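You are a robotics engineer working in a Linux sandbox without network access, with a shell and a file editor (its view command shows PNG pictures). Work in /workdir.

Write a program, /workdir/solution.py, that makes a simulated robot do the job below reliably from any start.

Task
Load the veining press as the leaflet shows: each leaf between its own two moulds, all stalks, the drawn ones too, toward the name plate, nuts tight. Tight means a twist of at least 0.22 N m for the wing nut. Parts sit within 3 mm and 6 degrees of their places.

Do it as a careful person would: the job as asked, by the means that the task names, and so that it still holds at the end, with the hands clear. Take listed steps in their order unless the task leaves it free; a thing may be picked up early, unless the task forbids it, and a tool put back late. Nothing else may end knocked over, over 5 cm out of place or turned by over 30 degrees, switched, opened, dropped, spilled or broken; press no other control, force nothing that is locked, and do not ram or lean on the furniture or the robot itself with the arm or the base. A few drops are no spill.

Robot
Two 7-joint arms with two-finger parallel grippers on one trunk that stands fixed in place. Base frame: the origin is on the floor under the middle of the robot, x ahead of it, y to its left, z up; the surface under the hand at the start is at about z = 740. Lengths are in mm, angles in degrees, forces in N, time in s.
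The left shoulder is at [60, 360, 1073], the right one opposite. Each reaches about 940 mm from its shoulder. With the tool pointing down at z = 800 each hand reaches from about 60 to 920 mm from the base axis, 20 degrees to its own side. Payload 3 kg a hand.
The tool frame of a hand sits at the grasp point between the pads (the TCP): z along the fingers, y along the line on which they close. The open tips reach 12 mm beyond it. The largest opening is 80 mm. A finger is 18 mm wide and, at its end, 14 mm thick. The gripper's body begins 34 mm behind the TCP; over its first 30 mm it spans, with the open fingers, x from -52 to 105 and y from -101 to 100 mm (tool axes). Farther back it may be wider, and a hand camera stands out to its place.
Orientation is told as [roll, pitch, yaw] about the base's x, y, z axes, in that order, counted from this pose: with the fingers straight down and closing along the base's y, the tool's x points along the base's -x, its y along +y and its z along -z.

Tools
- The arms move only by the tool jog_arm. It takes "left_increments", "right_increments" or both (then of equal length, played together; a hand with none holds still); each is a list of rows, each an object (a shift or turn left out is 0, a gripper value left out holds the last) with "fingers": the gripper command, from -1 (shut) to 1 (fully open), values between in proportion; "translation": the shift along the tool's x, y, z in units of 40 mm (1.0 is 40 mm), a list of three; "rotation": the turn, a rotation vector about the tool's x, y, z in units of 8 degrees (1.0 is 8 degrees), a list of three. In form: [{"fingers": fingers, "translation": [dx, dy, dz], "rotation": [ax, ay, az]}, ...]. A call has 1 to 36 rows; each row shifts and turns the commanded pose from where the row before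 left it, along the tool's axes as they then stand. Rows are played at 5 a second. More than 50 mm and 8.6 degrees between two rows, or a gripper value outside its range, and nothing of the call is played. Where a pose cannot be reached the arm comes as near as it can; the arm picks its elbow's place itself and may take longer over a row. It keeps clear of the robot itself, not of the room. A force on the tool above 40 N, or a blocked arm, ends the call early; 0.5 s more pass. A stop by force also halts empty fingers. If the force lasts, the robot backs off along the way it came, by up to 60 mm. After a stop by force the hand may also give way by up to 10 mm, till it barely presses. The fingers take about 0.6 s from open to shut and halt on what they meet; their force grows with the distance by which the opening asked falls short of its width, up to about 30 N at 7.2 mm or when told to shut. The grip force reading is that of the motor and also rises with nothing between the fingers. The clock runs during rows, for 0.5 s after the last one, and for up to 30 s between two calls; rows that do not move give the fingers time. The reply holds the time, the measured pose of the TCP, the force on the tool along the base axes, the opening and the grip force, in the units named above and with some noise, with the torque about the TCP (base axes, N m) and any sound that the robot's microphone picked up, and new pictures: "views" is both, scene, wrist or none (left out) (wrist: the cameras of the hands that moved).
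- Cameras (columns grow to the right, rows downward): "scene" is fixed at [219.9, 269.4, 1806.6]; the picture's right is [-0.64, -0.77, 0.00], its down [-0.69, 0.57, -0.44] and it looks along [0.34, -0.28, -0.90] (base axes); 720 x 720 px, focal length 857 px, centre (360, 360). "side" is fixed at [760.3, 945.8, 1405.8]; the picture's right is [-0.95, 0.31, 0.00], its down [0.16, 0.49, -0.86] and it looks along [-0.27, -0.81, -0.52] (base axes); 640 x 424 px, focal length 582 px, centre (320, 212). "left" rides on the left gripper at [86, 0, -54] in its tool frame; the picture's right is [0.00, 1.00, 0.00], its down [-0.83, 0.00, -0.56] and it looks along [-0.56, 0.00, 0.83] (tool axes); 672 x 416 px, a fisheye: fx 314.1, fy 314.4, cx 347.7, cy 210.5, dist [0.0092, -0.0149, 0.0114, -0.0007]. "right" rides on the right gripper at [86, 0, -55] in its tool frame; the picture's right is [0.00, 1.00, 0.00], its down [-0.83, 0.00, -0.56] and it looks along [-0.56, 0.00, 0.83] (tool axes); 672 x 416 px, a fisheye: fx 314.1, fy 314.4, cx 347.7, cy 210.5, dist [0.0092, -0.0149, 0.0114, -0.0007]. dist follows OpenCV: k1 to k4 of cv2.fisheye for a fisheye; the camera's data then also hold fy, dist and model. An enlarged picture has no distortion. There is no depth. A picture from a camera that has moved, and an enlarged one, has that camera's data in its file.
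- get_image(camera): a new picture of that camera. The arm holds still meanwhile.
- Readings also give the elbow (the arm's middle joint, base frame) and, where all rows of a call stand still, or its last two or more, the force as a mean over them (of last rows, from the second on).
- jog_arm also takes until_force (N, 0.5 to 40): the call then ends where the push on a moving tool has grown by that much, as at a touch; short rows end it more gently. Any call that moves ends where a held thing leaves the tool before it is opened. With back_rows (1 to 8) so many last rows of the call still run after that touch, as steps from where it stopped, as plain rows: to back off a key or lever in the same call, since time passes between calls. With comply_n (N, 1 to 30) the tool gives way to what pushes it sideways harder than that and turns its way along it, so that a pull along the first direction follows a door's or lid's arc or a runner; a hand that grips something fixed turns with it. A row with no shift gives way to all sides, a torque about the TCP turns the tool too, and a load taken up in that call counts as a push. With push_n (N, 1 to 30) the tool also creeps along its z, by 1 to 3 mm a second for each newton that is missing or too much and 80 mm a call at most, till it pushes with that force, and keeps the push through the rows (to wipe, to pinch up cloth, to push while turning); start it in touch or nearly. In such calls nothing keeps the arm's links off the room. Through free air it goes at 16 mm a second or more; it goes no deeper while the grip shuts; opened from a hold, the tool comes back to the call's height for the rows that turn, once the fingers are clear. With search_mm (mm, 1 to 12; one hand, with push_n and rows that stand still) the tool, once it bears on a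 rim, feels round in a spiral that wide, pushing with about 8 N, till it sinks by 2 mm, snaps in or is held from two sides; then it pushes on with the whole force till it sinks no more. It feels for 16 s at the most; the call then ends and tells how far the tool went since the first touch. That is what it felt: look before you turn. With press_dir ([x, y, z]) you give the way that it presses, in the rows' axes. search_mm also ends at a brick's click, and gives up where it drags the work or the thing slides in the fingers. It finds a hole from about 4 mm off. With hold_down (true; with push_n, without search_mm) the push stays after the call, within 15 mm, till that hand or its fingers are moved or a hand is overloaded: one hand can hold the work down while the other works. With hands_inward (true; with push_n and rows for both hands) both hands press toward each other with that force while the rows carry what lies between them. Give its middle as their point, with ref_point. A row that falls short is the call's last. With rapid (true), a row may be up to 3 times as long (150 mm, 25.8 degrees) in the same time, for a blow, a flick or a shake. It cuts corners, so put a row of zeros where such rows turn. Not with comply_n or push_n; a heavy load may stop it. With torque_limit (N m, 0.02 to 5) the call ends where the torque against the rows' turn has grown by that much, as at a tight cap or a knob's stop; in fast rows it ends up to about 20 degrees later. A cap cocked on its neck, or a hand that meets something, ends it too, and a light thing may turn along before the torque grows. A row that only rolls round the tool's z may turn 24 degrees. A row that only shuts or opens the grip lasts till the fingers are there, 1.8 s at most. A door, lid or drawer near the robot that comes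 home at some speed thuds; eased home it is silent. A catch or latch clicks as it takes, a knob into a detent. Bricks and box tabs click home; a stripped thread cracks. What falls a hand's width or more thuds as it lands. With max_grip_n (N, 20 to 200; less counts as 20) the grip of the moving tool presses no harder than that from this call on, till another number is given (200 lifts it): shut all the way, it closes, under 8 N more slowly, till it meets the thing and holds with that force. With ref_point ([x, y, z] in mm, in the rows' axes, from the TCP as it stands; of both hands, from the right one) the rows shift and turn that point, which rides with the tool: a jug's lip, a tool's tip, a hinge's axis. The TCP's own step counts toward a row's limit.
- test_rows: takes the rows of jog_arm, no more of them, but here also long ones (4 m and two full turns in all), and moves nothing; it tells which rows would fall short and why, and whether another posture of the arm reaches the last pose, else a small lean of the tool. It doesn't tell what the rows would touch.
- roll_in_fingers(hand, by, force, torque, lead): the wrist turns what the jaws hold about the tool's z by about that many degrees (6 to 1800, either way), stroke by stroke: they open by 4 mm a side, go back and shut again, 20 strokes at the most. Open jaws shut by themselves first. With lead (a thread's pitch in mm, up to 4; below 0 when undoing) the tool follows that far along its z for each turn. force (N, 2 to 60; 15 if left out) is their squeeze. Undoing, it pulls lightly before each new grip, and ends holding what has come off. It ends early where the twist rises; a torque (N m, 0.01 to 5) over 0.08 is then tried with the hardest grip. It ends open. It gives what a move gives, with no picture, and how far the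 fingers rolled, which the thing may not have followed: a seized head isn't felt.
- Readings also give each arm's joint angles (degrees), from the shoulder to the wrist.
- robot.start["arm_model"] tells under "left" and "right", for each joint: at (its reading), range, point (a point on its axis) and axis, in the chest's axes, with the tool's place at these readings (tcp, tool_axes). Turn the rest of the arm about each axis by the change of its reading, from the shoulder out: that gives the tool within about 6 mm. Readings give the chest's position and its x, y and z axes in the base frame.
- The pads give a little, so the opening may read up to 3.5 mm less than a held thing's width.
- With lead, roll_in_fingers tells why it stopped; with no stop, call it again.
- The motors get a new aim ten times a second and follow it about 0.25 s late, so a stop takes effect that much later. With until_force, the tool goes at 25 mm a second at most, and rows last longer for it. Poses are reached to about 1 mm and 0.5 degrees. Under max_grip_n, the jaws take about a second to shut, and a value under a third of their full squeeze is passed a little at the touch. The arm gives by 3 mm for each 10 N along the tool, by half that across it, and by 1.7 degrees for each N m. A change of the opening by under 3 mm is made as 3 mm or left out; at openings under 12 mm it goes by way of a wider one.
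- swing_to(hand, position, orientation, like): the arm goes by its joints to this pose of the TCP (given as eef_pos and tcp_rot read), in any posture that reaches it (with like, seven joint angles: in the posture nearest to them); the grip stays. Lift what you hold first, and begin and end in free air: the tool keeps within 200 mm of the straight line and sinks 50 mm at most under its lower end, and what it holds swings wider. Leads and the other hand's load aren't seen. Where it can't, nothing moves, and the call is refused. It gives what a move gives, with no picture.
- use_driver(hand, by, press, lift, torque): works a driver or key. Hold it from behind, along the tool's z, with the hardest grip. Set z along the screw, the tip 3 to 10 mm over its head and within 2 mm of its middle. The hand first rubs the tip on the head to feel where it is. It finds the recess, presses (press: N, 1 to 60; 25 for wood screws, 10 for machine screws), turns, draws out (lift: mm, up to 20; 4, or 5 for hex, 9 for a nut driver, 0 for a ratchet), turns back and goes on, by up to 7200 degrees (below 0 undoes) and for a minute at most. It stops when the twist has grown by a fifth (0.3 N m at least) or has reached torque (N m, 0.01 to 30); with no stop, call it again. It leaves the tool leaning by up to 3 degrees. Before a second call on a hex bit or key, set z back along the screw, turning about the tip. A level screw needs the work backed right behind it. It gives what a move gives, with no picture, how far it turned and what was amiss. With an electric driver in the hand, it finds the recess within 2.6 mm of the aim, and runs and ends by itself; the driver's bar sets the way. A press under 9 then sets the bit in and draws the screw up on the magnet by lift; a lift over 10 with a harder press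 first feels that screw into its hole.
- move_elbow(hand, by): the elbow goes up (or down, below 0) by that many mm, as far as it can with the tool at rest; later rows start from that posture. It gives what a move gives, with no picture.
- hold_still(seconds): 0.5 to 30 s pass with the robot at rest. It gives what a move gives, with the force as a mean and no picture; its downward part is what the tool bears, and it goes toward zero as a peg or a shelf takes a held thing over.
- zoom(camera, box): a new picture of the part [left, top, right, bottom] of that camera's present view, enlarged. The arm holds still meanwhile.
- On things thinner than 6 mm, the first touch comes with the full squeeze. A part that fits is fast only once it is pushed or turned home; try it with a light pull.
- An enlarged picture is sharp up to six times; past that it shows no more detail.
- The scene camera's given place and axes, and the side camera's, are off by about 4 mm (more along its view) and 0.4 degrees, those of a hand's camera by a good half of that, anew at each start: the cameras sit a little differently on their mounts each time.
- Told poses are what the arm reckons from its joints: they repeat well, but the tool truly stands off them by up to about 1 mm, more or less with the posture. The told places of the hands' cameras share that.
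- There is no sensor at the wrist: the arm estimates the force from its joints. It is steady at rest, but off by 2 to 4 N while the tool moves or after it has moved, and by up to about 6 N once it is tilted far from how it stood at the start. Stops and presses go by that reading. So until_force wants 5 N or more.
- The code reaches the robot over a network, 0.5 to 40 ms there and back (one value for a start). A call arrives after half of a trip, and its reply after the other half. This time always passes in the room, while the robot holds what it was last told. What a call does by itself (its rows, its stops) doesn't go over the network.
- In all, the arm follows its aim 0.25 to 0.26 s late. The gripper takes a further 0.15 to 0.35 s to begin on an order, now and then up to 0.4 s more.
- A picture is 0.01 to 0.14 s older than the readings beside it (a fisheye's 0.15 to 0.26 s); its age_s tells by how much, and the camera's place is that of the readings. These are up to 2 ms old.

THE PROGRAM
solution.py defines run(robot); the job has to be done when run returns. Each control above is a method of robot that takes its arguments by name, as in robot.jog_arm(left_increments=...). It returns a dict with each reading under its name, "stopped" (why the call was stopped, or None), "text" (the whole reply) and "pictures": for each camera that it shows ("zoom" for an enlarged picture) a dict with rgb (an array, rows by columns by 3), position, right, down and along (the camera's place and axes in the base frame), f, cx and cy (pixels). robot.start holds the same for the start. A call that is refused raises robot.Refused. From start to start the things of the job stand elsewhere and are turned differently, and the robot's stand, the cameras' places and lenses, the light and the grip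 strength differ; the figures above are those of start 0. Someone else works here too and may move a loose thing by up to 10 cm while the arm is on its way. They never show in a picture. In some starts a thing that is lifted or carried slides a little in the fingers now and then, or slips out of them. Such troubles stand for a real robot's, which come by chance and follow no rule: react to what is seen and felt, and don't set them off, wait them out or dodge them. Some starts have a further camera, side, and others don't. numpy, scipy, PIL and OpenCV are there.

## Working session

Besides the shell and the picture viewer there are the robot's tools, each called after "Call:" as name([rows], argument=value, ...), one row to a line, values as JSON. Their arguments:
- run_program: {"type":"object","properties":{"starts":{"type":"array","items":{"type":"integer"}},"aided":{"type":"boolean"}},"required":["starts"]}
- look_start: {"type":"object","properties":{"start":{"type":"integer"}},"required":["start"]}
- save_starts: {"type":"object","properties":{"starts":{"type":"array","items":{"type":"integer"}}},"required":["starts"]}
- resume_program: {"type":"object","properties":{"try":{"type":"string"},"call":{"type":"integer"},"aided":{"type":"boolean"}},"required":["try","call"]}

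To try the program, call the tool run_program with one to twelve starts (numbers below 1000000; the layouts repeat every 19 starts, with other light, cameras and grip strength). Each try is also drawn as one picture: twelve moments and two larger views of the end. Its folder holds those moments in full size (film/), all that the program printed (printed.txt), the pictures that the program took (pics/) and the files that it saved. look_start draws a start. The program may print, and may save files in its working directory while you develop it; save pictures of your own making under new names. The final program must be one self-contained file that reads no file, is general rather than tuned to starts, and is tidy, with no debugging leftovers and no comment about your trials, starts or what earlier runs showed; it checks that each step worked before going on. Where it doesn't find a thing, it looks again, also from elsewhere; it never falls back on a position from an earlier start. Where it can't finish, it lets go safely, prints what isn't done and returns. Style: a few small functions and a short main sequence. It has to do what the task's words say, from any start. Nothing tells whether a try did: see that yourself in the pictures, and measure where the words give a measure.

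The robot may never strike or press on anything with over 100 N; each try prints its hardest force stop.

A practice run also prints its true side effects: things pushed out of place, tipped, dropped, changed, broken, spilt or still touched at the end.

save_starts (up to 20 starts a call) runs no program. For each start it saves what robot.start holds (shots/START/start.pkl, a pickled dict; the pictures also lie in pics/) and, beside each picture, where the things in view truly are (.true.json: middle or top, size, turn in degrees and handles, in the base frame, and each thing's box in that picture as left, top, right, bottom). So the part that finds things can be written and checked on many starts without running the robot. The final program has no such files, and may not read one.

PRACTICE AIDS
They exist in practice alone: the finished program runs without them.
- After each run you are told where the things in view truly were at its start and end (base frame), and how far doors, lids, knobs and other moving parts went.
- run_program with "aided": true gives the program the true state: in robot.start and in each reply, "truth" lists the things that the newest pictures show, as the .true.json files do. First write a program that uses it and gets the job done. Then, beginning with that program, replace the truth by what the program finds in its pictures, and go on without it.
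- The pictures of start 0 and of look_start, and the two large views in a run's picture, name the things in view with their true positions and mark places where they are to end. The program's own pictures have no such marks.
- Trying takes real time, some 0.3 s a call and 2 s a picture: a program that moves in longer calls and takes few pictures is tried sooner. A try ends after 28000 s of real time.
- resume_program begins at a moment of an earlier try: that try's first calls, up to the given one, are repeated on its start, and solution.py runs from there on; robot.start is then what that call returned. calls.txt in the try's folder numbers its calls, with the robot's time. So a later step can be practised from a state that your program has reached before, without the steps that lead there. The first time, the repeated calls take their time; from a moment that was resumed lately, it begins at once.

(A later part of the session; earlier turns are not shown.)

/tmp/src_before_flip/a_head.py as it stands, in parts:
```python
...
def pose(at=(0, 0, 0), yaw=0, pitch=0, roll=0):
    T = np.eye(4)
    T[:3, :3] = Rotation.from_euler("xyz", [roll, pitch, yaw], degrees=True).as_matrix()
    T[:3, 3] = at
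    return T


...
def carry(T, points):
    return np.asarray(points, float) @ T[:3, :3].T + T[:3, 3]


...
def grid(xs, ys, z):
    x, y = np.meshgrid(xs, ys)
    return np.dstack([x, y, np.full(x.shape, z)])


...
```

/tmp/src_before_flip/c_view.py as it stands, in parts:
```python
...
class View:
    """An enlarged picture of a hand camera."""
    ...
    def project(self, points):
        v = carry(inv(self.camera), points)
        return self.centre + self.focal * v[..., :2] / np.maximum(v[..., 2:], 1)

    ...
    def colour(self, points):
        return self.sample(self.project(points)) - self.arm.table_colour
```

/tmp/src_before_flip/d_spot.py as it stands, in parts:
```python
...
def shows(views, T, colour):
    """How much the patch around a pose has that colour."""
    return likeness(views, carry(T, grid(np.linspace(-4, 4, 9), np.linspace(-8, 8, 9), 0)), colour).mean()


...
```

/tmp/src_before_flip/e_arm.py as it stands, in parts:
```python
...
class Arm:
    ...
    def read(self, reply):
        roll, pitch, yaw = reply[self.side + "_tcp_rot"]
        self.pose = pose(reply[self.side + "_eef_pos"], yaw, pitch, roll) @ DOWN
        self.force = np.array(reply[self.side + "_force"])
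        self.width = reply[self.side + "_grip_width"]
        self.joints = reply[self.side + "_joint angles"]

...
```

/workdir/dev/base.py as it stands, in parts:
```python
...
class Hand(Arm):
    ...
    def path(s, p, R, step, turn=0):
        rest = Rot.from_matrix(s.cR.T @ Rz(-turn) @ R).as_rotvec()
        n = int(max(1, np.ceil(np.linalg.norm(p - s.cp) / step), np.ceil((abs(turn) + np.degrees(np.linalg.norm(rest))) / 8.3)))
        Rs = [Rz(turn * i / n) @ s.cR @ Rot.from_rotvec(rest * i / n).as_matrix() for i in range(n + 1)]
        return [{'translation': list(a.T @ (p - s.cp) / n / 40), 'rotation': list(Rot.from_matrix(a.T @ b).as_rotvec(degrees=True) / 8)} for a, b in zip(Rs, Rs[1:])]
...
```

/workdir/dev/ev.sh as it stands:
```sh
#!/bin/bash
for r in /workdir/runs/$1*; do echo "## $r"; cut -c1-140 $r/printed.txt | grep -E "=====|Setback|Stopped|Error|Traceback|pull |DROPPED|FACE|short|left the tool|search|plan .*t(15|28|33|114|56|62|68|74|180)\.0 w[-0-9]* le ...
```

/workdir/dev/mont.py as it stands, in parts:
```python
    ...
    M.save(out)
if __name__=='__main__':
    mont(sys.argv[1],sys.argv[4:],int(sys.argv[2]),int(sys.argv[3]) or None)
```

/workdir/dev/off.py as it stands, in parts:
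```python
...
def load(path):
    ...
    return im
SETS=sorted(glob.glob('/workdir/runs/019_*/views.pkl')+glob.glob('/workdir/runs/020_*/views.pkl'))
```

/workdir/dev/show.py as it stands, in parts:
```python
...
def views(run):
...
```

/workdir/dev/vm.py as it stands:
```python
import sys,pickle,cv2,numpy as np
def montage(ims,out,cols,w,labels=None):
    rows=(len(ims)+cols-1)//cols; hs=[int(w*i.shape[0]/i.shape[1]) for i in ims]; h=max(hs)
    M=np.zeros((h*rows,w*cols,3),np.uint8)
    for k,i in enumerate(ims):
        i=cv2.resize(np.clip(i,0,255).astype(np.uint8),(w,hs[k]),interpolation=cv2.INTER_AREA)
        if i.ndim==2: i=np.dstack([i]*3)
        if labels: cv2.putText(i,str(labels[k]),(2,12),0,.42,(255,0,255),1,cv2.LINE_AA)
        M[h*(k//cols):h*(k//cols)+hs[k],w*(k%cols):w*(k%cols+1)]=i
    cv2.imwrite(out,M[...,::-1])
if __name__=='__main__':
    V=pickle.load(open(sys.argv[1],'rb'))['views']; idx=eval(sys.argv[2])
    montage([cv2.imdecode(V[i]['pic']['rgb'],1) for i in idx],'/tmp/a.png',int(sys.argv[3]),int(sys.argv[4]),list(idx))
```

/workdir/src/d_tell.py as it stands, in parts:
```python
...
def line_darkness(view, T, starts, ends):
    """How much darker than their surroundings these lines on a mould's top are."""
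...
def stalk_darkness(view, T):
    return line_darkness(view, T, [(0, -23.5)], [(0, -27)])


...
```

View /tmp/a.png

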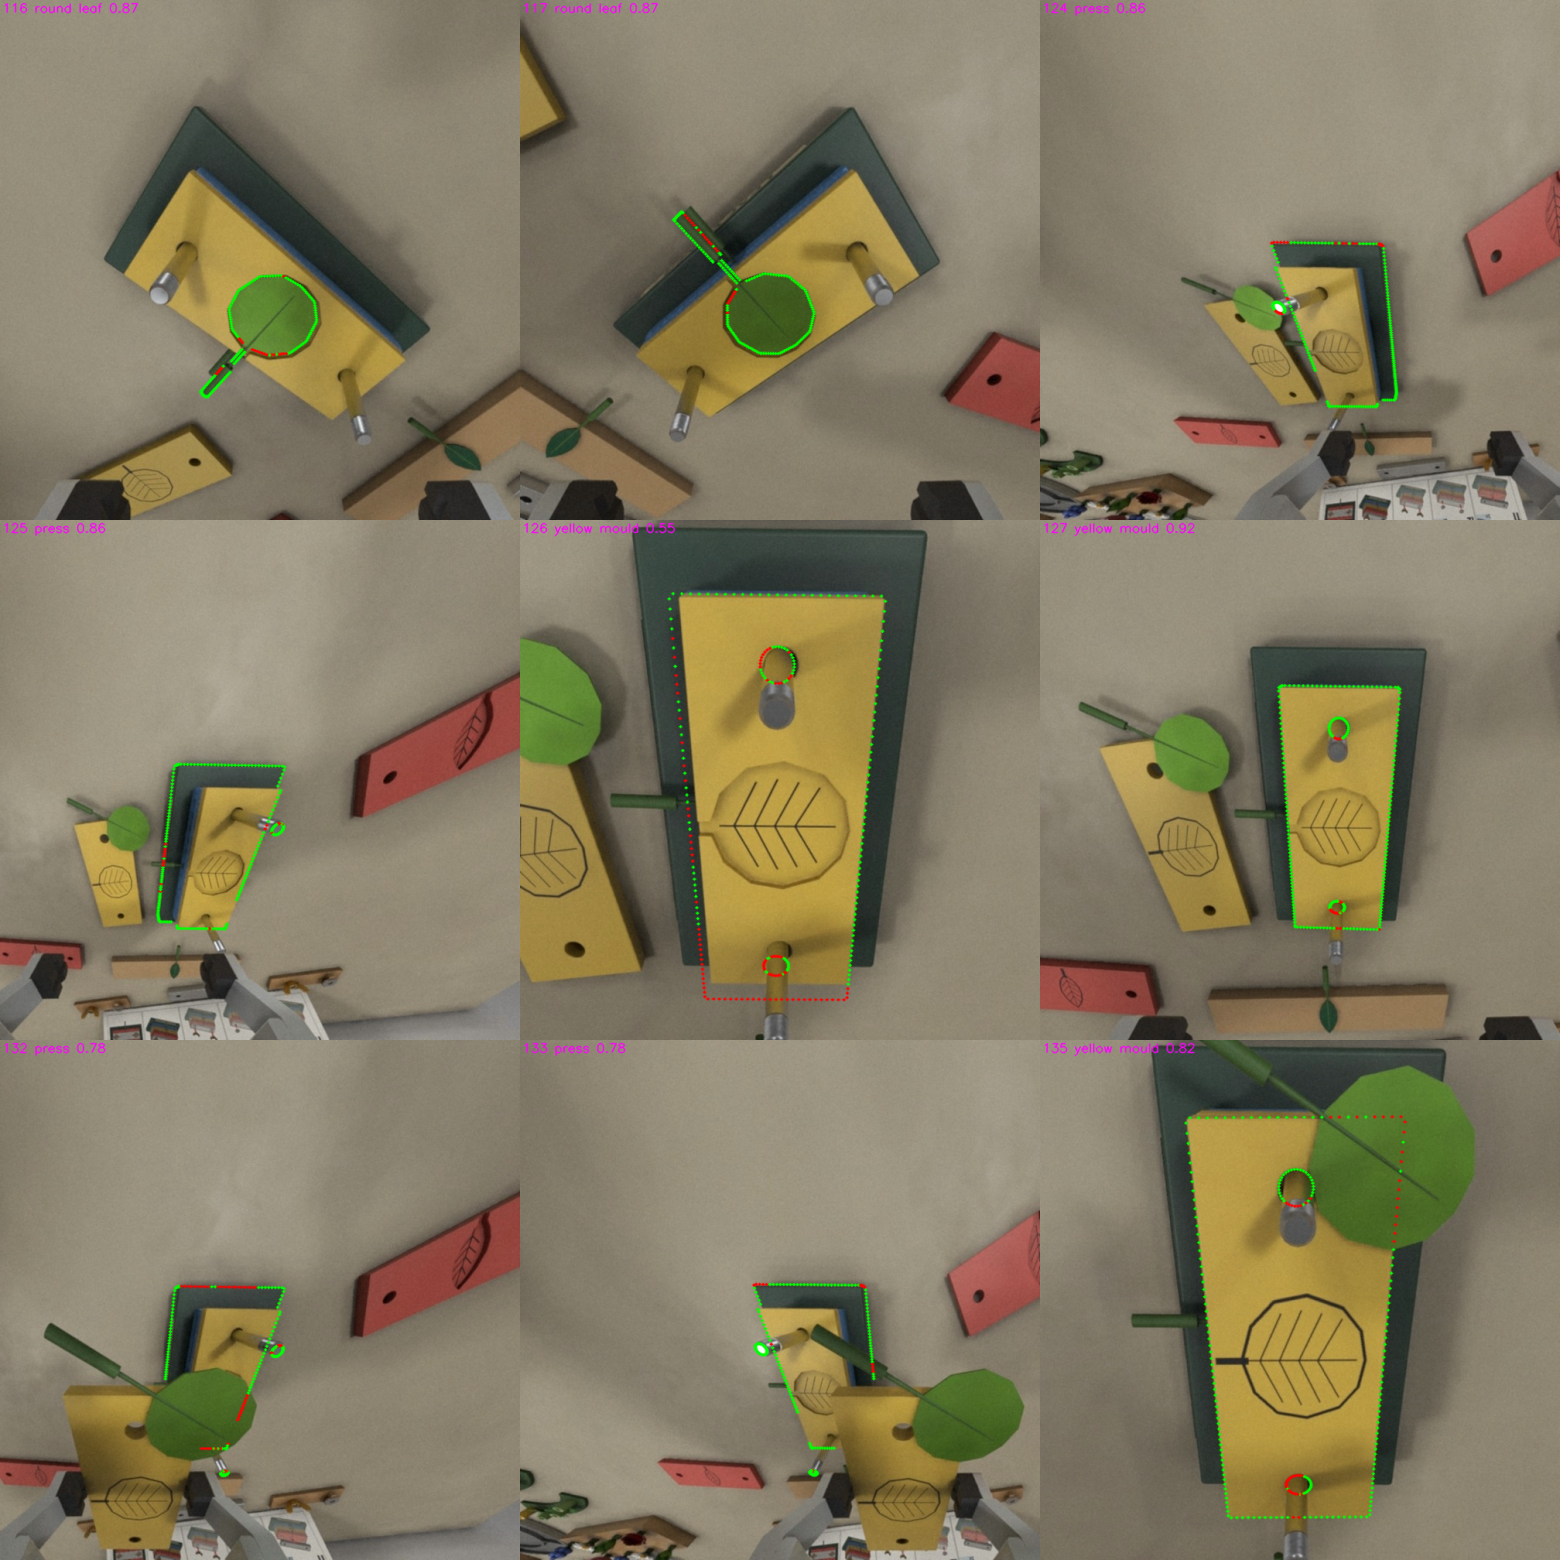

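```bash
cd /workdir && awk '/DROPPED press bar/,0' runs/061_start137/printed.txt | grep -v "fit press" | cut -c1-170 | head -14; echo; dev/ev.sh 061_start144 40 | tail -14; awk '/DROPPED red mould/,0' runs/061_start144/printed.txt | grep -v "fit press" | cut -c1-170 | head -16
```

```text
[1061 1501s] DROPPED press bar at [622.7 261.  885.4]
Setback: dropped
[1091 1539s] candidates press bar [[718, 250]]
[1098 1546s] measure press bar v216 None q0.19 shows 1.00
[1105 1556s] measure press bar v218 None q0.45 shows 1.00
Setback: no press bar was found
[1135 1597s] candidates press bar [[718, 250]]
[1142 1604s] measure press bar v227 None q0.18 shows 1.00
[1149 1613s] measure press bar v229 None q0.47 shows 1.00
Setback: no press bar was found
[1179 1654s] candidates press bar [[718, 250]]
[1186 1662s] measure press bar v238 None q0.18 shows 1.00
[1193 1671s] measure press bar v240 None q0.47 shows 1.00
Setback: no press bar was found

[775 1156s] DROPPED yellow mould at [367.4  94.8 884.9]
[830 1239s] pull True [413.1  64.  740. ] y11.2 t0.0 by 60
[848 1273s] pull True [417.   54.3 740. ] y11.2 t0.0 by 60
[889 1338s] ===== 7 stack_plate red mould
[905 1360s] DROPPED red mould at [429.2 184.  885.2]
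Setback: no red mould was found
Setback: no red mould was found
Setback: no red mould was found
Setback: no red mould was found
Setback: no red mould was found
Setback: no red mould was found
Setback: no red mould was found
Setback: no red mould was found
Stopped: too many setbacks. Not done: lower red mould, willow leaf, upper red mould, press bar, looking for the small parts, washer, washer,
[905 1360s] DROPPED red mould at [429.2 184.  885.2]
Setback: dropped
[933 1395s] candidates red mould [[582, -20], [442, 214]]
[940 1402s] measure red mould v183 None q0.27 shows 0.95
[947 1412s] measure red mould v185 [581.4 -20.6 740.1] y-100.8 t0.3 q1.00 shows 1.00
[954 1420s] measure red mould v187 None q0.99 shows 1.00
Setback: no red mould was found
[984 1461s] candidates red mould [[582, -20], [442, 212]]
[991 1468s] measure red mould v196 None q0.28 shows 0.94
[998 1479s] measure red mould v198 [581.2 -20.7 740.2] y-100.8 t0.2 q1.00 shows 1.00
[1005 1487s] measure red mould v200 None q0.99 shows 1.00
Setback: no red mould was found
[1035 1529s] candidates red mould [[580, -22], [442, 214]]
[1042 1536s] measure red mould v209 None q0.27 shows 1.00
[1049 1546s] measure red mould v211 [581.3 -20.8 740.4] y-100.8 t0.2 q1.00 shows 1.00
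[1056 1554s] measure red mould v213 [442.3 211.7 750.4] y-109.1 t7.7 q0.99 shows 1.00
```

```bash
cd /workdir && python dev/show.py 061_start137 "[218,219]" 2 600; cp /tmp/a.png /tmp/b.png; python dev/show.py 061_start144 "[187,188,213,214]" 2 600; python -c "
import cv2,numpy as np
cv2.imwrite('/tmp/a.png',np.vstack([cv2.imread('/tmp/b.png'),cv2.imread('/tmp/a.png')]))"
```

```text
(no output)
```

View /tmp/a.png

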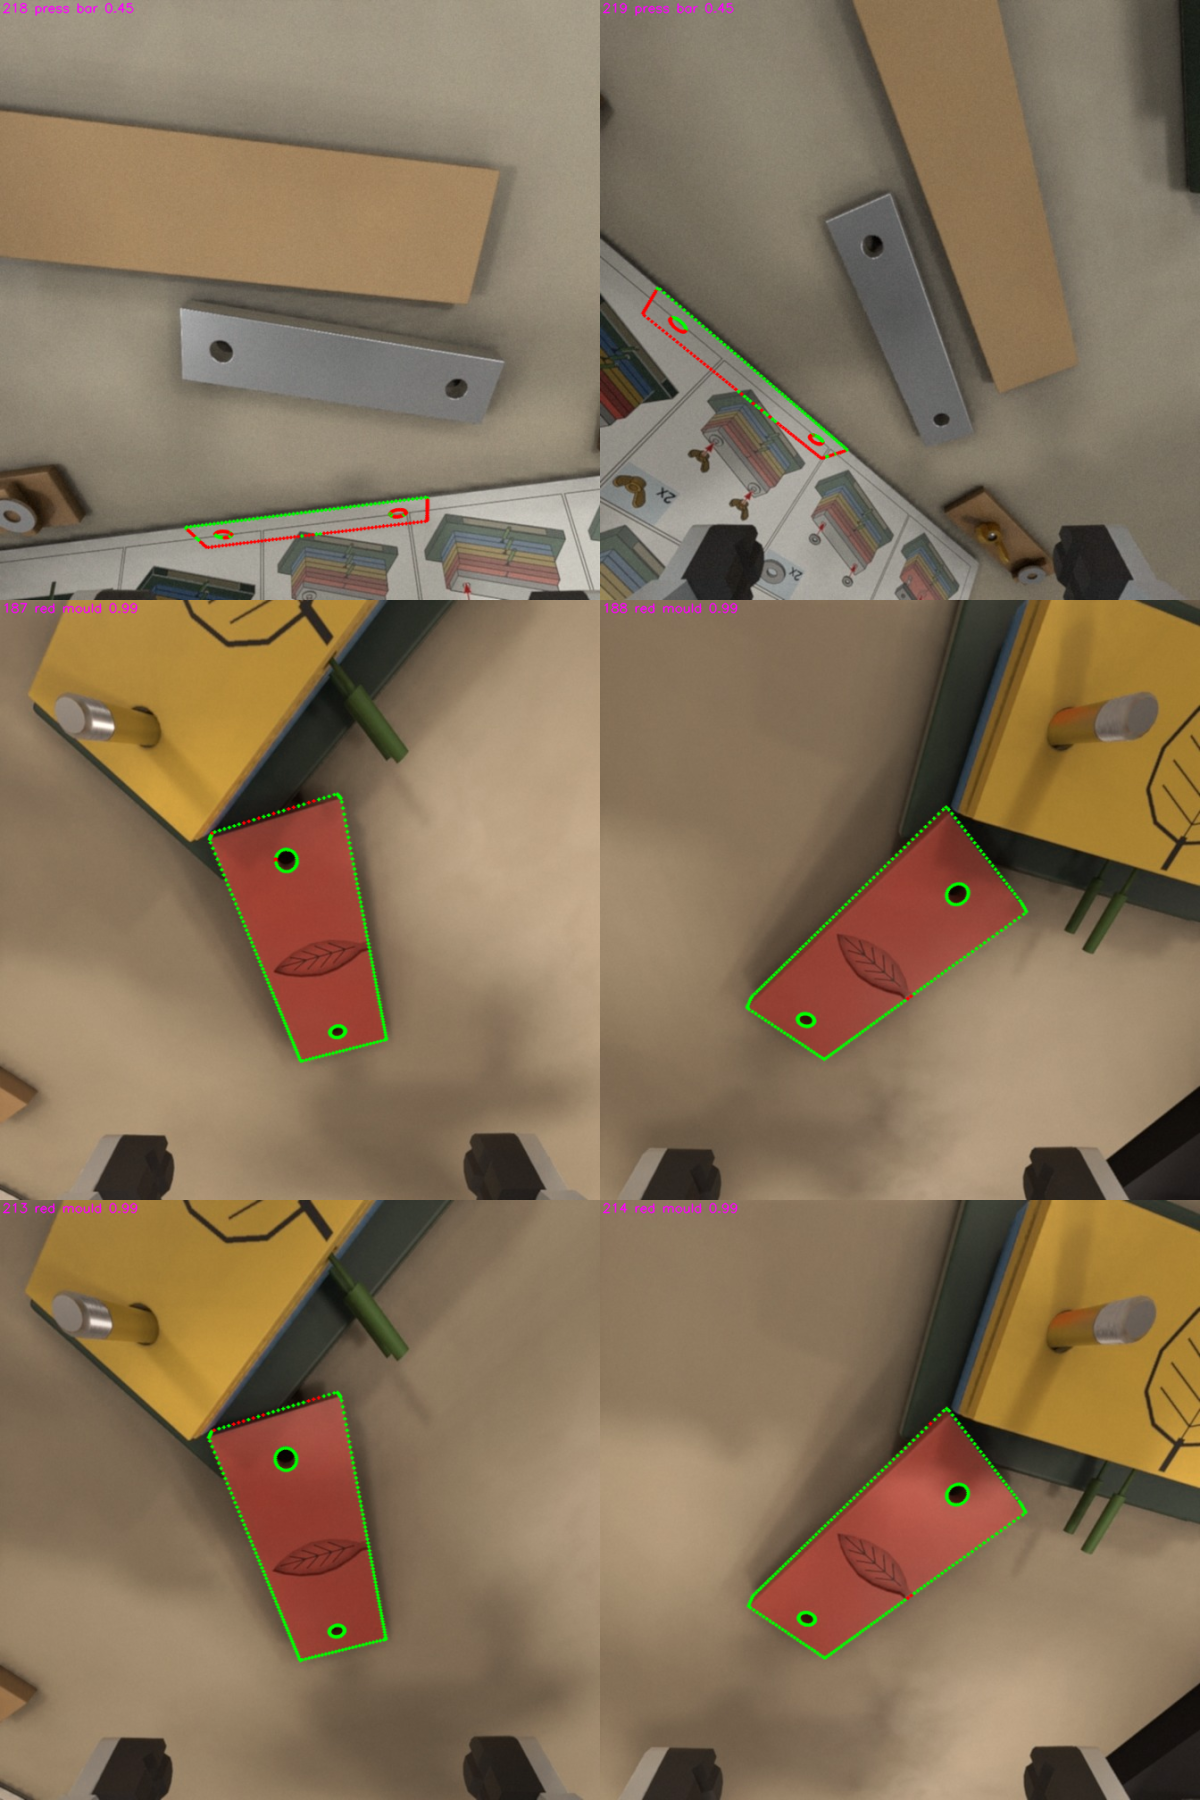

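```bash
cd /workdir/dev && cat off.py | head -30; cat > m_marks.py <<'EOF'
from show import *
import glob,re,os
out=[]
def marks(view,T):
    roots = np.repeat([(0, y) for y in (-15.7, -8.6, -1.7, 5.2)], 2, axis=0)
    tips = [np.tile([(-spread, 8), (spread, 8)], (4, 1)) for spread in range(5, 19)]
    ways = [T, T @ pose(yaw=180)]
    return [stalk_darkness(view,w) for w in ways],[max(line_darkness(view, way, roots + 0.3 * t, roots + 0.85 * t) for t in tips) for way in ways]
S=[]
for r in sorted(glob.glob('/workdir/runs/*')):
    n=os.path.basename(r)
    if not os.path.exists(r+'/views.pkl'): continue
    L=re.findall(r'measure (\w+ mould) v(\d+) (.*) q([\d.]+)',open(r+'/printed.txt').read())
    if not L: continue
    try: V=views(n)
    except Exception as e: print(n,e); continue
    for name,i,res,q in L:
        i=int(i)
        if float(q)<0.8 or i>=len(V): continue
        try: v=V[i]
        except Exception as e: continue
        F=[f for f in v.rec['fits'] if f[0]==name]
        if not F: continue
        T=max(F,key=lambda f:f[2])[1]
        if F[0][2]>max(f[2] for f in F)-0.1: T=F[0][1]
        S.append(dict(run=n,i=i,name=name,T=T,rec={k:v.rec[k] for k in ('pic','side','mount','table','pose','width')},res=res))
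print(len(S)); pickle.dump(S,open('/tmp/moulds.pkl','wb'))
EOF
python m_marks.py
```

```text
import sys,pickle,glob,types,time
sys.path.insert(0,'/workdir/dev')
import numpy as np
from vm import montage
np.set_printoptions(precision=2,suppress=True,linewidth=170)
import os
for f in sorted(glob.glob('/workdir/src/[a-d]*.py')): exec(compile(open(f).read(),f,'exec'))
EDGE=globals().get('EDGE',.05)
def load(path):
    D=pickle.load(open(path,'rb')); arms={s:types.SimpleNamespace(side=s,mount_error=np.eye(4),table_colour=np.zeros(3)) for s in('left','right')}; V=[]
    for r in D['views']:
        a=arms[r['side']]; a.pose,a.width=r['pose'],r['width']; p=dict(r['pic']); p['rgb']=cv2.imdecode(p['rgb'],1)
        v=View(a,p); v.rgb=p['rgb']; v.tag=r.get('tag',('',)); v.tool=r['pose']; v.rec=r; V.append(v)
    for a in arms.values():
        S=[v for v in V if v.arm is a and v.tag[0]=='survey']
        if S: a.table_colour=np.nanmedian(np.concatenate([v.sample(v.project(grid(np.arange(350,760,5),v.tool[1,3]+np.arange(-220,220,5),740))).reshape(-1,3) for v in S]),0)
    return V,D.get('truth'),arms
def tpose(t):
    if 'wired' in t['name']: return pose(t['centre'],t['yaw'])@pose((0,20,0))
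    return pose((*t['centre'][:2],t['foot_top_z'][0]),t['yaw'])
def overlay(v,part,T):
    im=v.rgb.copy()
    try:
        m=match_edges(v,part,T,.8); r=misses(v,T,m)
        for q,ok in zip(v.project(carry(T,m[0])),(abs(r)<.45)&(m[3]>EDGE)): cv2.circle(im,tuple(int(x*8) for x in q),12,(0,255,0) if ok else (255,0,0),-1,cv2.LINE_AA,3)
    except Trouble: pass
    return im
SETS=sorted(glob.glob('/workdir/runs/019_*/views.pkl')+glob.glob('/workdir/runs/020_*/views.pkl'))
286
```

```bash
cd /workdir/dev && cat > m2.py <<'EOF'
from off import *
S=pickle.load(open('/tmp/moulds.pkl','rb'))
def mk(s):
    r=s['rec']; a=types.SimpleNamespace(side=r['side'],mount_error=r['mount'],table_colour=r['table'],pose=r['pose'],width=r['width'])
    p=dict(r['pic']); p['rgb']=cv2.imdecode(p['rgb'],1); v=View(a,p); v.rgb=p['rgb']; return v
def marks(view,T):
    roots = np.repeat([(0, y) for y in (-15.7, -8.6, -1.7, 5.2)], 2, axis=0)
    tips = [np.tile([(-spread, 8), (spread, 8)], (4, 1)) for spread in range(5, 19)]
    ways = [T, T @ pose(yaw=180)]
    return np.array([stalk_darkness(view,w) for w in ways]),np.array([max(line_darkness(view, way, roots + 0.3 * t, roots + 0.85 * t) for t in tips) for way in ways])
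def rect(v,T,z=10):
    P=carry(T,grid(np.arange(-30,30,.25),np.arange(30,-30,-.25),z)); return cv2.remap(v.rgb,v.project(P).astype(np.float32),None,cv2.INTER_LINEAR)
if __name__=='__main__':
    R=[]
    for s in S:
        v=mk(s); a,b=marks(v,s['T']); R.append((a.max(),abs(b[0]-b[1]),b.max(),s,rect(v,s['T'])))
    R.sort(key=lambda r:r[0])
    print(np.round([r[0] for r in R],2))
    low=[r for r in R if r[0]<.2]
    print(np.round(sorted(r[1] for r in low),3))
    sel=sorted(R,key=lambda r:abs(r[0]-.16))[:12]+sorted(low,key=lambda r:r[1])[:12]
    montage([r[4] for r in sel],'/tmp/a.png',6,240,[f"{r[3]['run'][:3]}:{r[3]['i']} {r[0]:.2f} {r[1]:.3f} {r[2]:.2f}" for r in sel])
EOF
python m2.py
```

```text
[0.   0.   0.   0.   0.   0.   0.   0.   0.   0.   0.01 0.01 0.01 0.01 0.01 0.01 0.01 0.01 0.01 0.01 0.01 0.01 0.01 0.01 0.01 0.01 0.01 0.01 0.01 0.01 0.01 0.01 0.01
 0.01 0.01 0.01 0.01 0.01 0.01 0.01 0.01 0.01 0.01 0.01 0.01 0.01 0.01 0.01 0.01 0.01 0.01 0.01 0.01 0.01 0.01 0.01 0.01 0.01 0.01 0.01 0.01 0.01 0.01 0.01 0.01 0.01
 0.01 0.01 0.01 0.01 0.01 0.01 0.01 0.01 0.01 0.01 0.01 0.01 0.01 0.01 0.01 0.02 0.02 0.02 0.02 0.02 0.02 0.02 0.02 0.02 0.02 0.02 0.02 0.02 0.02 0.02 0.02 0.02 0.02
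 0.02 0.02 0.02 0.02 0.02 0.02 0.02 0.02 0.02 0.02 0.02 0.02 0.03 0.03 0.03 0.03 0.03 0.04 0.04 0.04 0.06 0.07 0.08 0.09 0.09 0.1  0.1  0.11 0.11 0.12 0.12 0.13 0.13
 0.14 0.14 0.14 0.14 0.15 0.15 0.15 0.16 0.16 0.18 0.18 0.19 0.23 0.25 0.28 0.3  0.3  0.3  0.3  0.31 0.32 0.33 0.33 0.33 0.33 0.33 0.33 0.33 0.33 0.33 0.34 0.34 0.34
 0.34 0.34 0.34 0.34 0.34 0.34 0.34 0.35 0.35 0.35 0.35 0.35 0.35 0.35 0.35 0.35 0.35 0.35 0.36 0.36 0.37 0.37 0.38 0.38 0.38 0.4  0.4  0.41 0.41 0.41 0.41 0.41 0.42
 0.42 0.42 0.42 0.42 0.43 0.43 0.43 0.43 0.44 0.44 0.44 0.44 0.44 0.44 0.44 0.44 0.44 0.44 0.44 0.44 0.44 0.44 0.44 0.44 0.44 0.45 0.45 0.45 0.45 0.45 0.45 0.45 0.45
 0.45 0.45 0.45 0.46 0.46 0.46 0.46 0.46 0.46 0.47 0.47 0.47 0.47 0.47 0.47 0.47 0.47 0.47 0.48 0.48 0.48 0.48 0.48 0.48 0.49 0.49 0.5  0.5  0.5  0.5  0.5  0.5  0.5
 0.51 0.51 0.51 0.51 0.51 0.51 0.51 0.51 0.52 0.52 0.52 0.52 0.52 0.52 0.53 0.53 0.53 0.54 0.56 0.56 0.56 0.56]
[0.   0.   0.   0.   0.   0.   0.   0.   0.   0.   0.   0.   0.   0.   0.   0.   0.   0.   0.02 0.02 0.02 0.02 0.03 0.03 0.03 0.03 0.03 0.07 0.07 0.07 0.07 0.07 0.08
 0.08 0.08 0.08 0.08 0.08 0.08 0.08 0.09 0.09 0.09 0.1  0.1  0.1  0.1  0.1  0.1  0.11 0.11 0.11 0.11 0.11 0.11 0.11 0.11 0.11 0.12 0.12 0.12 0.12 0.12 0.12 0.12 0.13
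 0.13 0.13 0.13 0.13 0.13 0.13 0.14 0.14 0.14 0.14 0.14 0.14 0.14 0.14 0.14 0.14 0.15 0.15 0.15 0.15 0.15 0.15 0.15 0.15 0.15 0.15 0.15 0.15 0.15 0.15 0.15 0.16 0.16
 0.16 0.16 0.16 0.16 0.16 0.16 0.16 0.17 0.17 0.17 0.17 0.17 0.17 0.18 0.18 0.18 0.18 0.18 0.18 0.18 0.19 0.19 0.2  0.2  0.21 0.21 0.21 0.21 0.22 0.22 0.22 0.23 0.23
 0.23 0.23 0.24 0.24 0.24 0.25 0.25 0.26 0.26 0.27 0.27 0.29]
```

View /tmp/a.png

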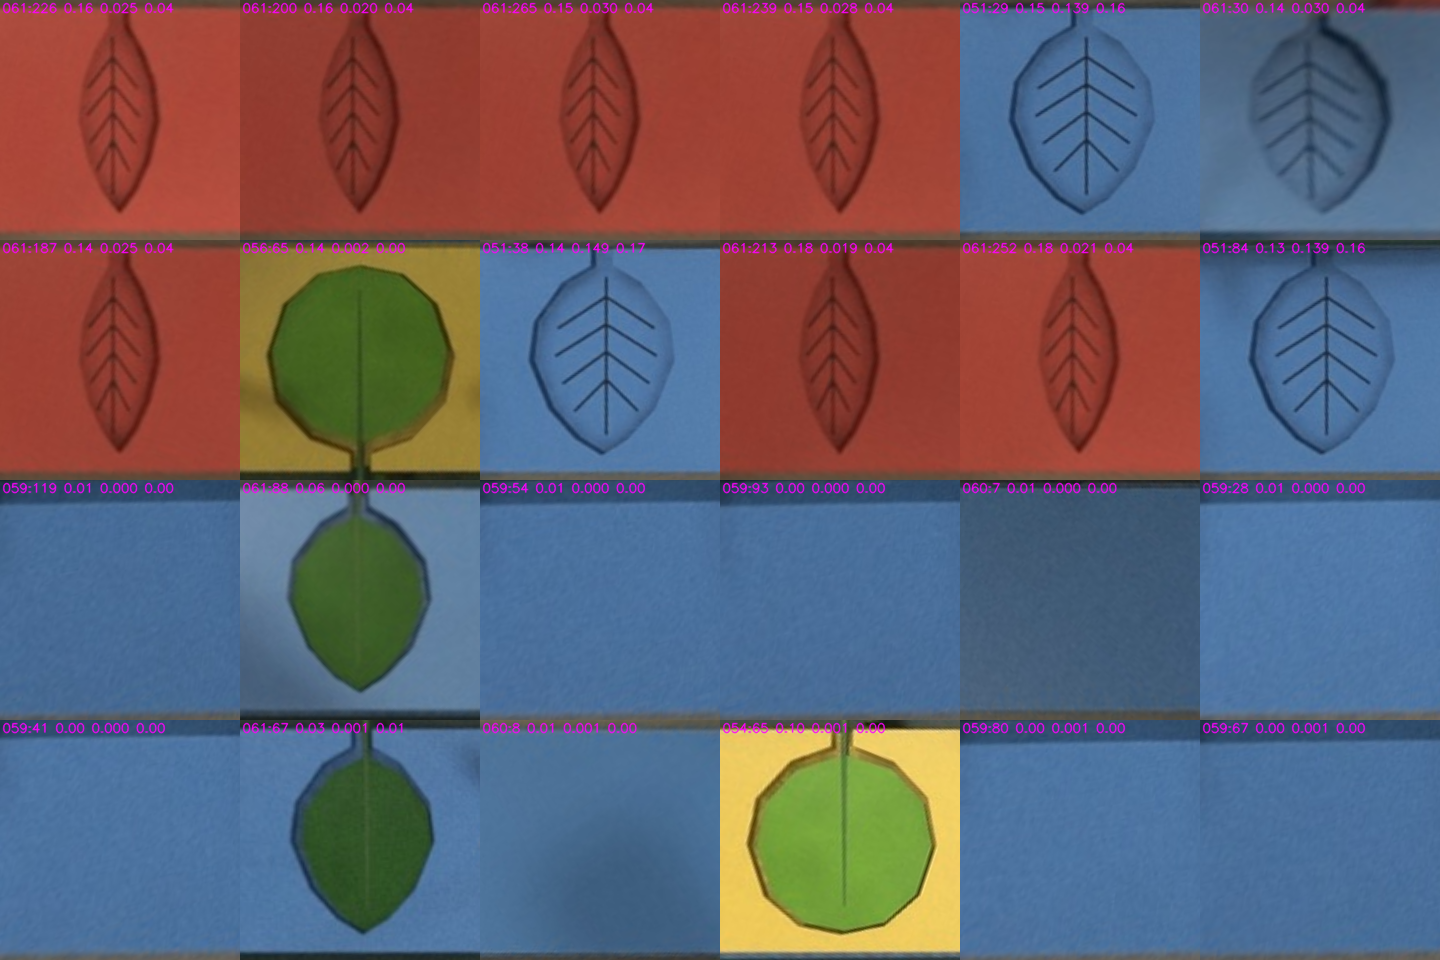

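```bash
cd /workdir/dev && cat > m3.py <<'EOF'
from m2 import *
def ld(view, T, starts, ends, z):
    starts, ends = np.array(starts, float), np.array(ends, float)
    across = (ends - starts)[:, ::-1] * [1, -1] / norm(ends - starts, axis=1, keepdims=True)
    flat = np.linspace(starts, ends, 9)[:, None] + np.linspace(-2.5, 2.5, 15)[:, None, None] * across
    points = carry(T, np.insert(flat, 2, z, axis=3)).reshape(9, -1, 3)
    return view.colour(points)[..., 2].mean(0).reshape(15, -1)
def dark(p): return np.mean(np.minimum(p[:3].max(0), p[-3:].max(0)) - p[3:-3].min(0))
def wide(p): return np.mean(np.minimum(p[:3].max(0), p[-3:].max(0)) - np.sort(p[3:-3],0)[4])
R=[]
roots = np.repeat([(0, y) for y in (-15.7, -8.6, -1.7, 5.2)], 2, axis=0)
tips = [np.tile([(-spread, 8), (spread, 8)], (4, 1)) for spread in range(5, 19)]
for s in S:
    v=mk(s); T=s['T']; ways=[T,T@pose(yaw=180)]
    if shows([v],T@pose((0,0,10)),s['name'].split()[0])<.3: continue
    P=[ld(v,w,[(0,-23.5)],[(0,-27)],10) for w in ways]
    ve=sorted(max(dark(ld(v,w,roots+.3*t,roots+.85*t,8)) for t in tips) for w in ways)
    R.append((max(map(dark,P)),max(map(wide,P)),ve,s,rect(v,T)))
R.sort(key=lambda r:r[1])
print(np.round([r[1] for r in R],2)[110:190])
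low=sorted([r for r in R if r[1]<.15],key=lambda r:r[2][1])
print(' '.join(f"{r[2][0]:.3f}/{r[2][1]:.3f}" for r in low[:50])); print(sorted(round(r[2][0]/r[2][1],2) for r in low if r[2][1]>.02)[-12:])
sel=sorted(R,key=lambda r:abs(r[1]-.16))[:12]
montage([r[4] for r in sel],'/tmp/a.png',6,240,[f"{r[3]['run'][:3]}:{r[3]['i']} {r[0]:.2f} {r[1]:.2f}" for r in sel])
EOF
python m3.py
```

```text
[0.01 0.01 0.01 0.01 0.01 0.01 0.01 0.01 0.01 0.01 0.01 0.01 0.02 0.02 0.02 0.02 0.02 0.02 0.02 0.03 0.03 0.05 0.06 0.07 0.11 0.12 0.13 0.2  0.21 0.21 0.23 0.23 0.23
 0.23 0.23 0.24 0.25 0.25 0.25 0.25 0.25 0.25 0.25 0.25 0.25 0.26 0.26 0.27 0.27 0.27 0.28 0.28 0.28 0.28 0.28 0.28 0.28 0.28 0.28 0.28 0.29 0.29 0.29 0.29 0.29 0.29
 0.29 0.29 0.3  0.3  0.3  0.3  0.3  0.3  0.3  0.3  0.3  0.3  0.31 0.31]
-0.000/0.001 0.002/0.002 0.002/0.002 0.002/0.002 0.002/0.003 0.003/0.003 0.002/0.003 0.004/0.004 0.003/0.004 0.002/0.056 0.001/0.066 0.009/0.074 0.008/0.077 0.010/0.077 0.010/0.078 0.008/0.079 0.010/0.080 0.010/0.080 0.008/0.081 0.016/0.096 0.014/0.100 0.015/0.100 0.014/0.103 0.017/0.106 0.020/0.111 0.011/0.112 0.015/0.114 0.001/0.114 0.003/0.115 0.017/0.116 0.013/0.116 0.010/0.118 0.003/0.118 0.013/0.119 0.012/0.120 0.005/0.120 0.003/0.124 0.014/0.124 0.002/0.125 0.002/0.125 0.002/0.130 0.016/0.131 0.018/0.131 0.003/0.131 0.023/0.132 0.016/0.133 0.016/0.134 0.015/0.136 0.023/0.137 0.016/0.139
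[np.float64(0.13), np.float64(0.13), np.float64(0.14), np.float64(0.14), np.float64(0.14), np.float64(0.15), np.float64(0.15), np.float64(0.16), np.float64(0.16), np.float64(0.17), np.float64(0.17), np.float64(0.18)]
```

View /tmp/a.png

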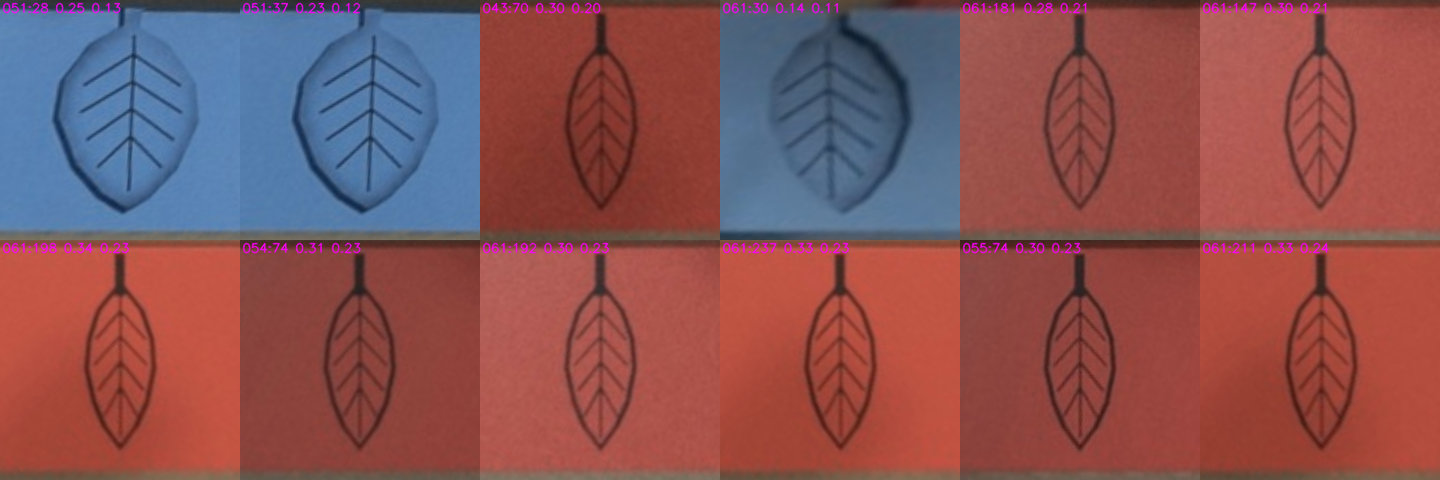

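```bash
cd /workdir/dev && cat > m4.py <<'EOF'
from m2 import *
def ink(view,T):
    profile = view.colour(carry(T, grid(np.linspace(-4, 4, 25), np.linspace(-27, -23.5, 8), 10))).mean(0)[:, :2]
    paint = profile[[0, 1, -2, -1]].mean(0)
    return 1 - (profile @ paint).min() / (paint @ paint)
R=[]
for s in S:
    v=mk(s); T=s['T']; ways=[T,T@pose(yaw=180)]
    if shows([v],T@pose((0,0,10)),s['name'].split()[0])<.3: continue
    R.append((sorted(ink(v,w) for w in ways),s,rect(v,T)))
R.sort(key=lambda r:r[0][1])
print(np.round([r[0][1] for r in R],2)[110:190]); print(max(r[0][0] for r in R))
sel=R[131:143]
montage([r[2] for r in sel],'/tmp/a.png',6,200,[f"{r[1]['run'][:3]}:{r[1]['i']} {r[0][1]:.2f}" for r in sel])
EOF
python m4.py
```

```text
[0.04 0.04 0.04 0.04 0.04 0.05 0.05 0.05 0.05 0.05 0.05 0.05 0.05 0.05 0.06 0.06 0.07 0.08 0.08 0.09 0.1  0.14 0.17 0.17 0.19 0.19 0.19 0.2  0.21 0.21 0.22 0.23 0.23
 0.23 0.24 0.24 0.24 0.24 0.25 0.25 0.25 0.25 0.25 0.25 0.26 0.26 0.26 0.26 0.26 0.27 0.27 0.27 0.27 0.27 0.27 0.27 0.27 0.28 0.28 0.28 0.28 0.28 0.28 0.29 0.29 0.29
 0.29 0.29 0.3  0.3  0.3  0.3  0.3  0.3  0.3  0.3  0.31 0.31 0.31 0.32]
0.10720800632665506
```

View /tmp/a.png

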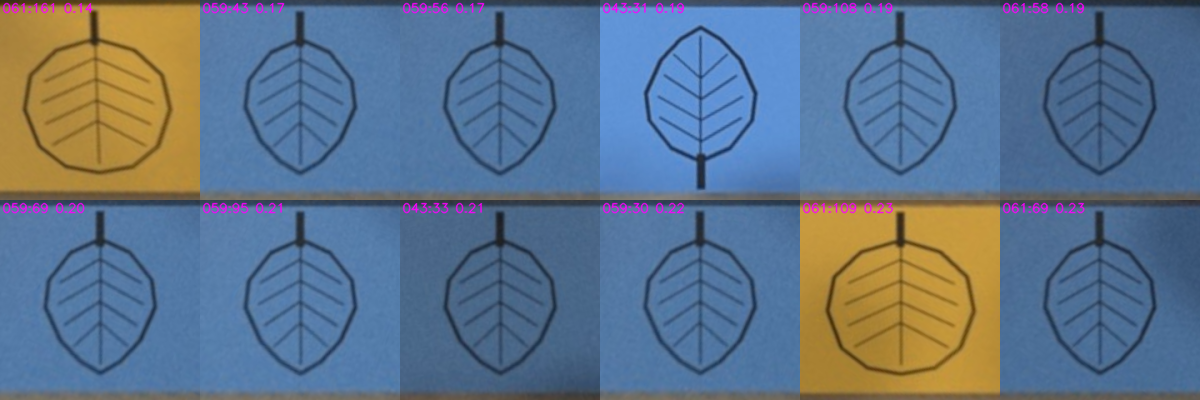

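```bash
cd /workdir/dev && cat > m4.py <<'EOF'
from m2 import *
def ink(view,T):
    profile = view.colour(carry(T, grid(np.linspace(-3.5, 3.5, 21), np.linspace(-27, -23.5, 8), 10))).mean(0)
    vividness = norm(profile[:, :2], axis=1) + profile[:, 2]
    return min(vividness[:3].max(), vividness[-3:].max()) - vividness[3:-3].min()
R=[]
for s in S:
    v=mk(s); T=s['T']; ways=[T,T@pose(yaw=180)]
    if shows([v],T@pose((0,0,10)),s['name'].split()[0])<.3: continue
    R.append((sorted(ink(v,w) for w in ways),s,rect(v,T)))
R.sort(key=lambda r:r[0][1])
print(np.round([r[0][1] for r in R],2)[110:160]); print(max(r[0][0] for r in R))
print([(r[1]['run'][:3],r[1]['i'],r[1]['name'][0]) for r in R[130:144]])
EOF
python m4.py
```

```text
[0.12 0.13 0.13 0.13 0.13 0.13 0.13 0.14 0.14 0.14 0.14 0.15 0.15 0.15 0.16 0.16 0.16 0.16 0.16 0.16 0.17 0.17 0.21 0.22 0.24 0.24 0.25 0.47 0.49 0.49 0.49 0.49 0.49
 0.5  0.5  0.51 0.51 0.51 0.51 0.51 0.51 0.51 0.52 0.52 0.52 0.52 0.52 0.53 0.53 0.53]
0.04878110300322813
[('054', 62, 'r'), ('043', 75, 'r'), ('040', 98, 'r'), ('039', 48, 'y'), ('041', 56, 'r'), ('054', 42, 'y'), ('040', 58, 'r'), ('061', 167, 'y'), ('059', 56, 'b'), ('061', 58, 'b'), ('054', 54, 'y'), ('061', 69, 'b'), ('061', 211, 'r'), ('059', 108, 'b')]
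```

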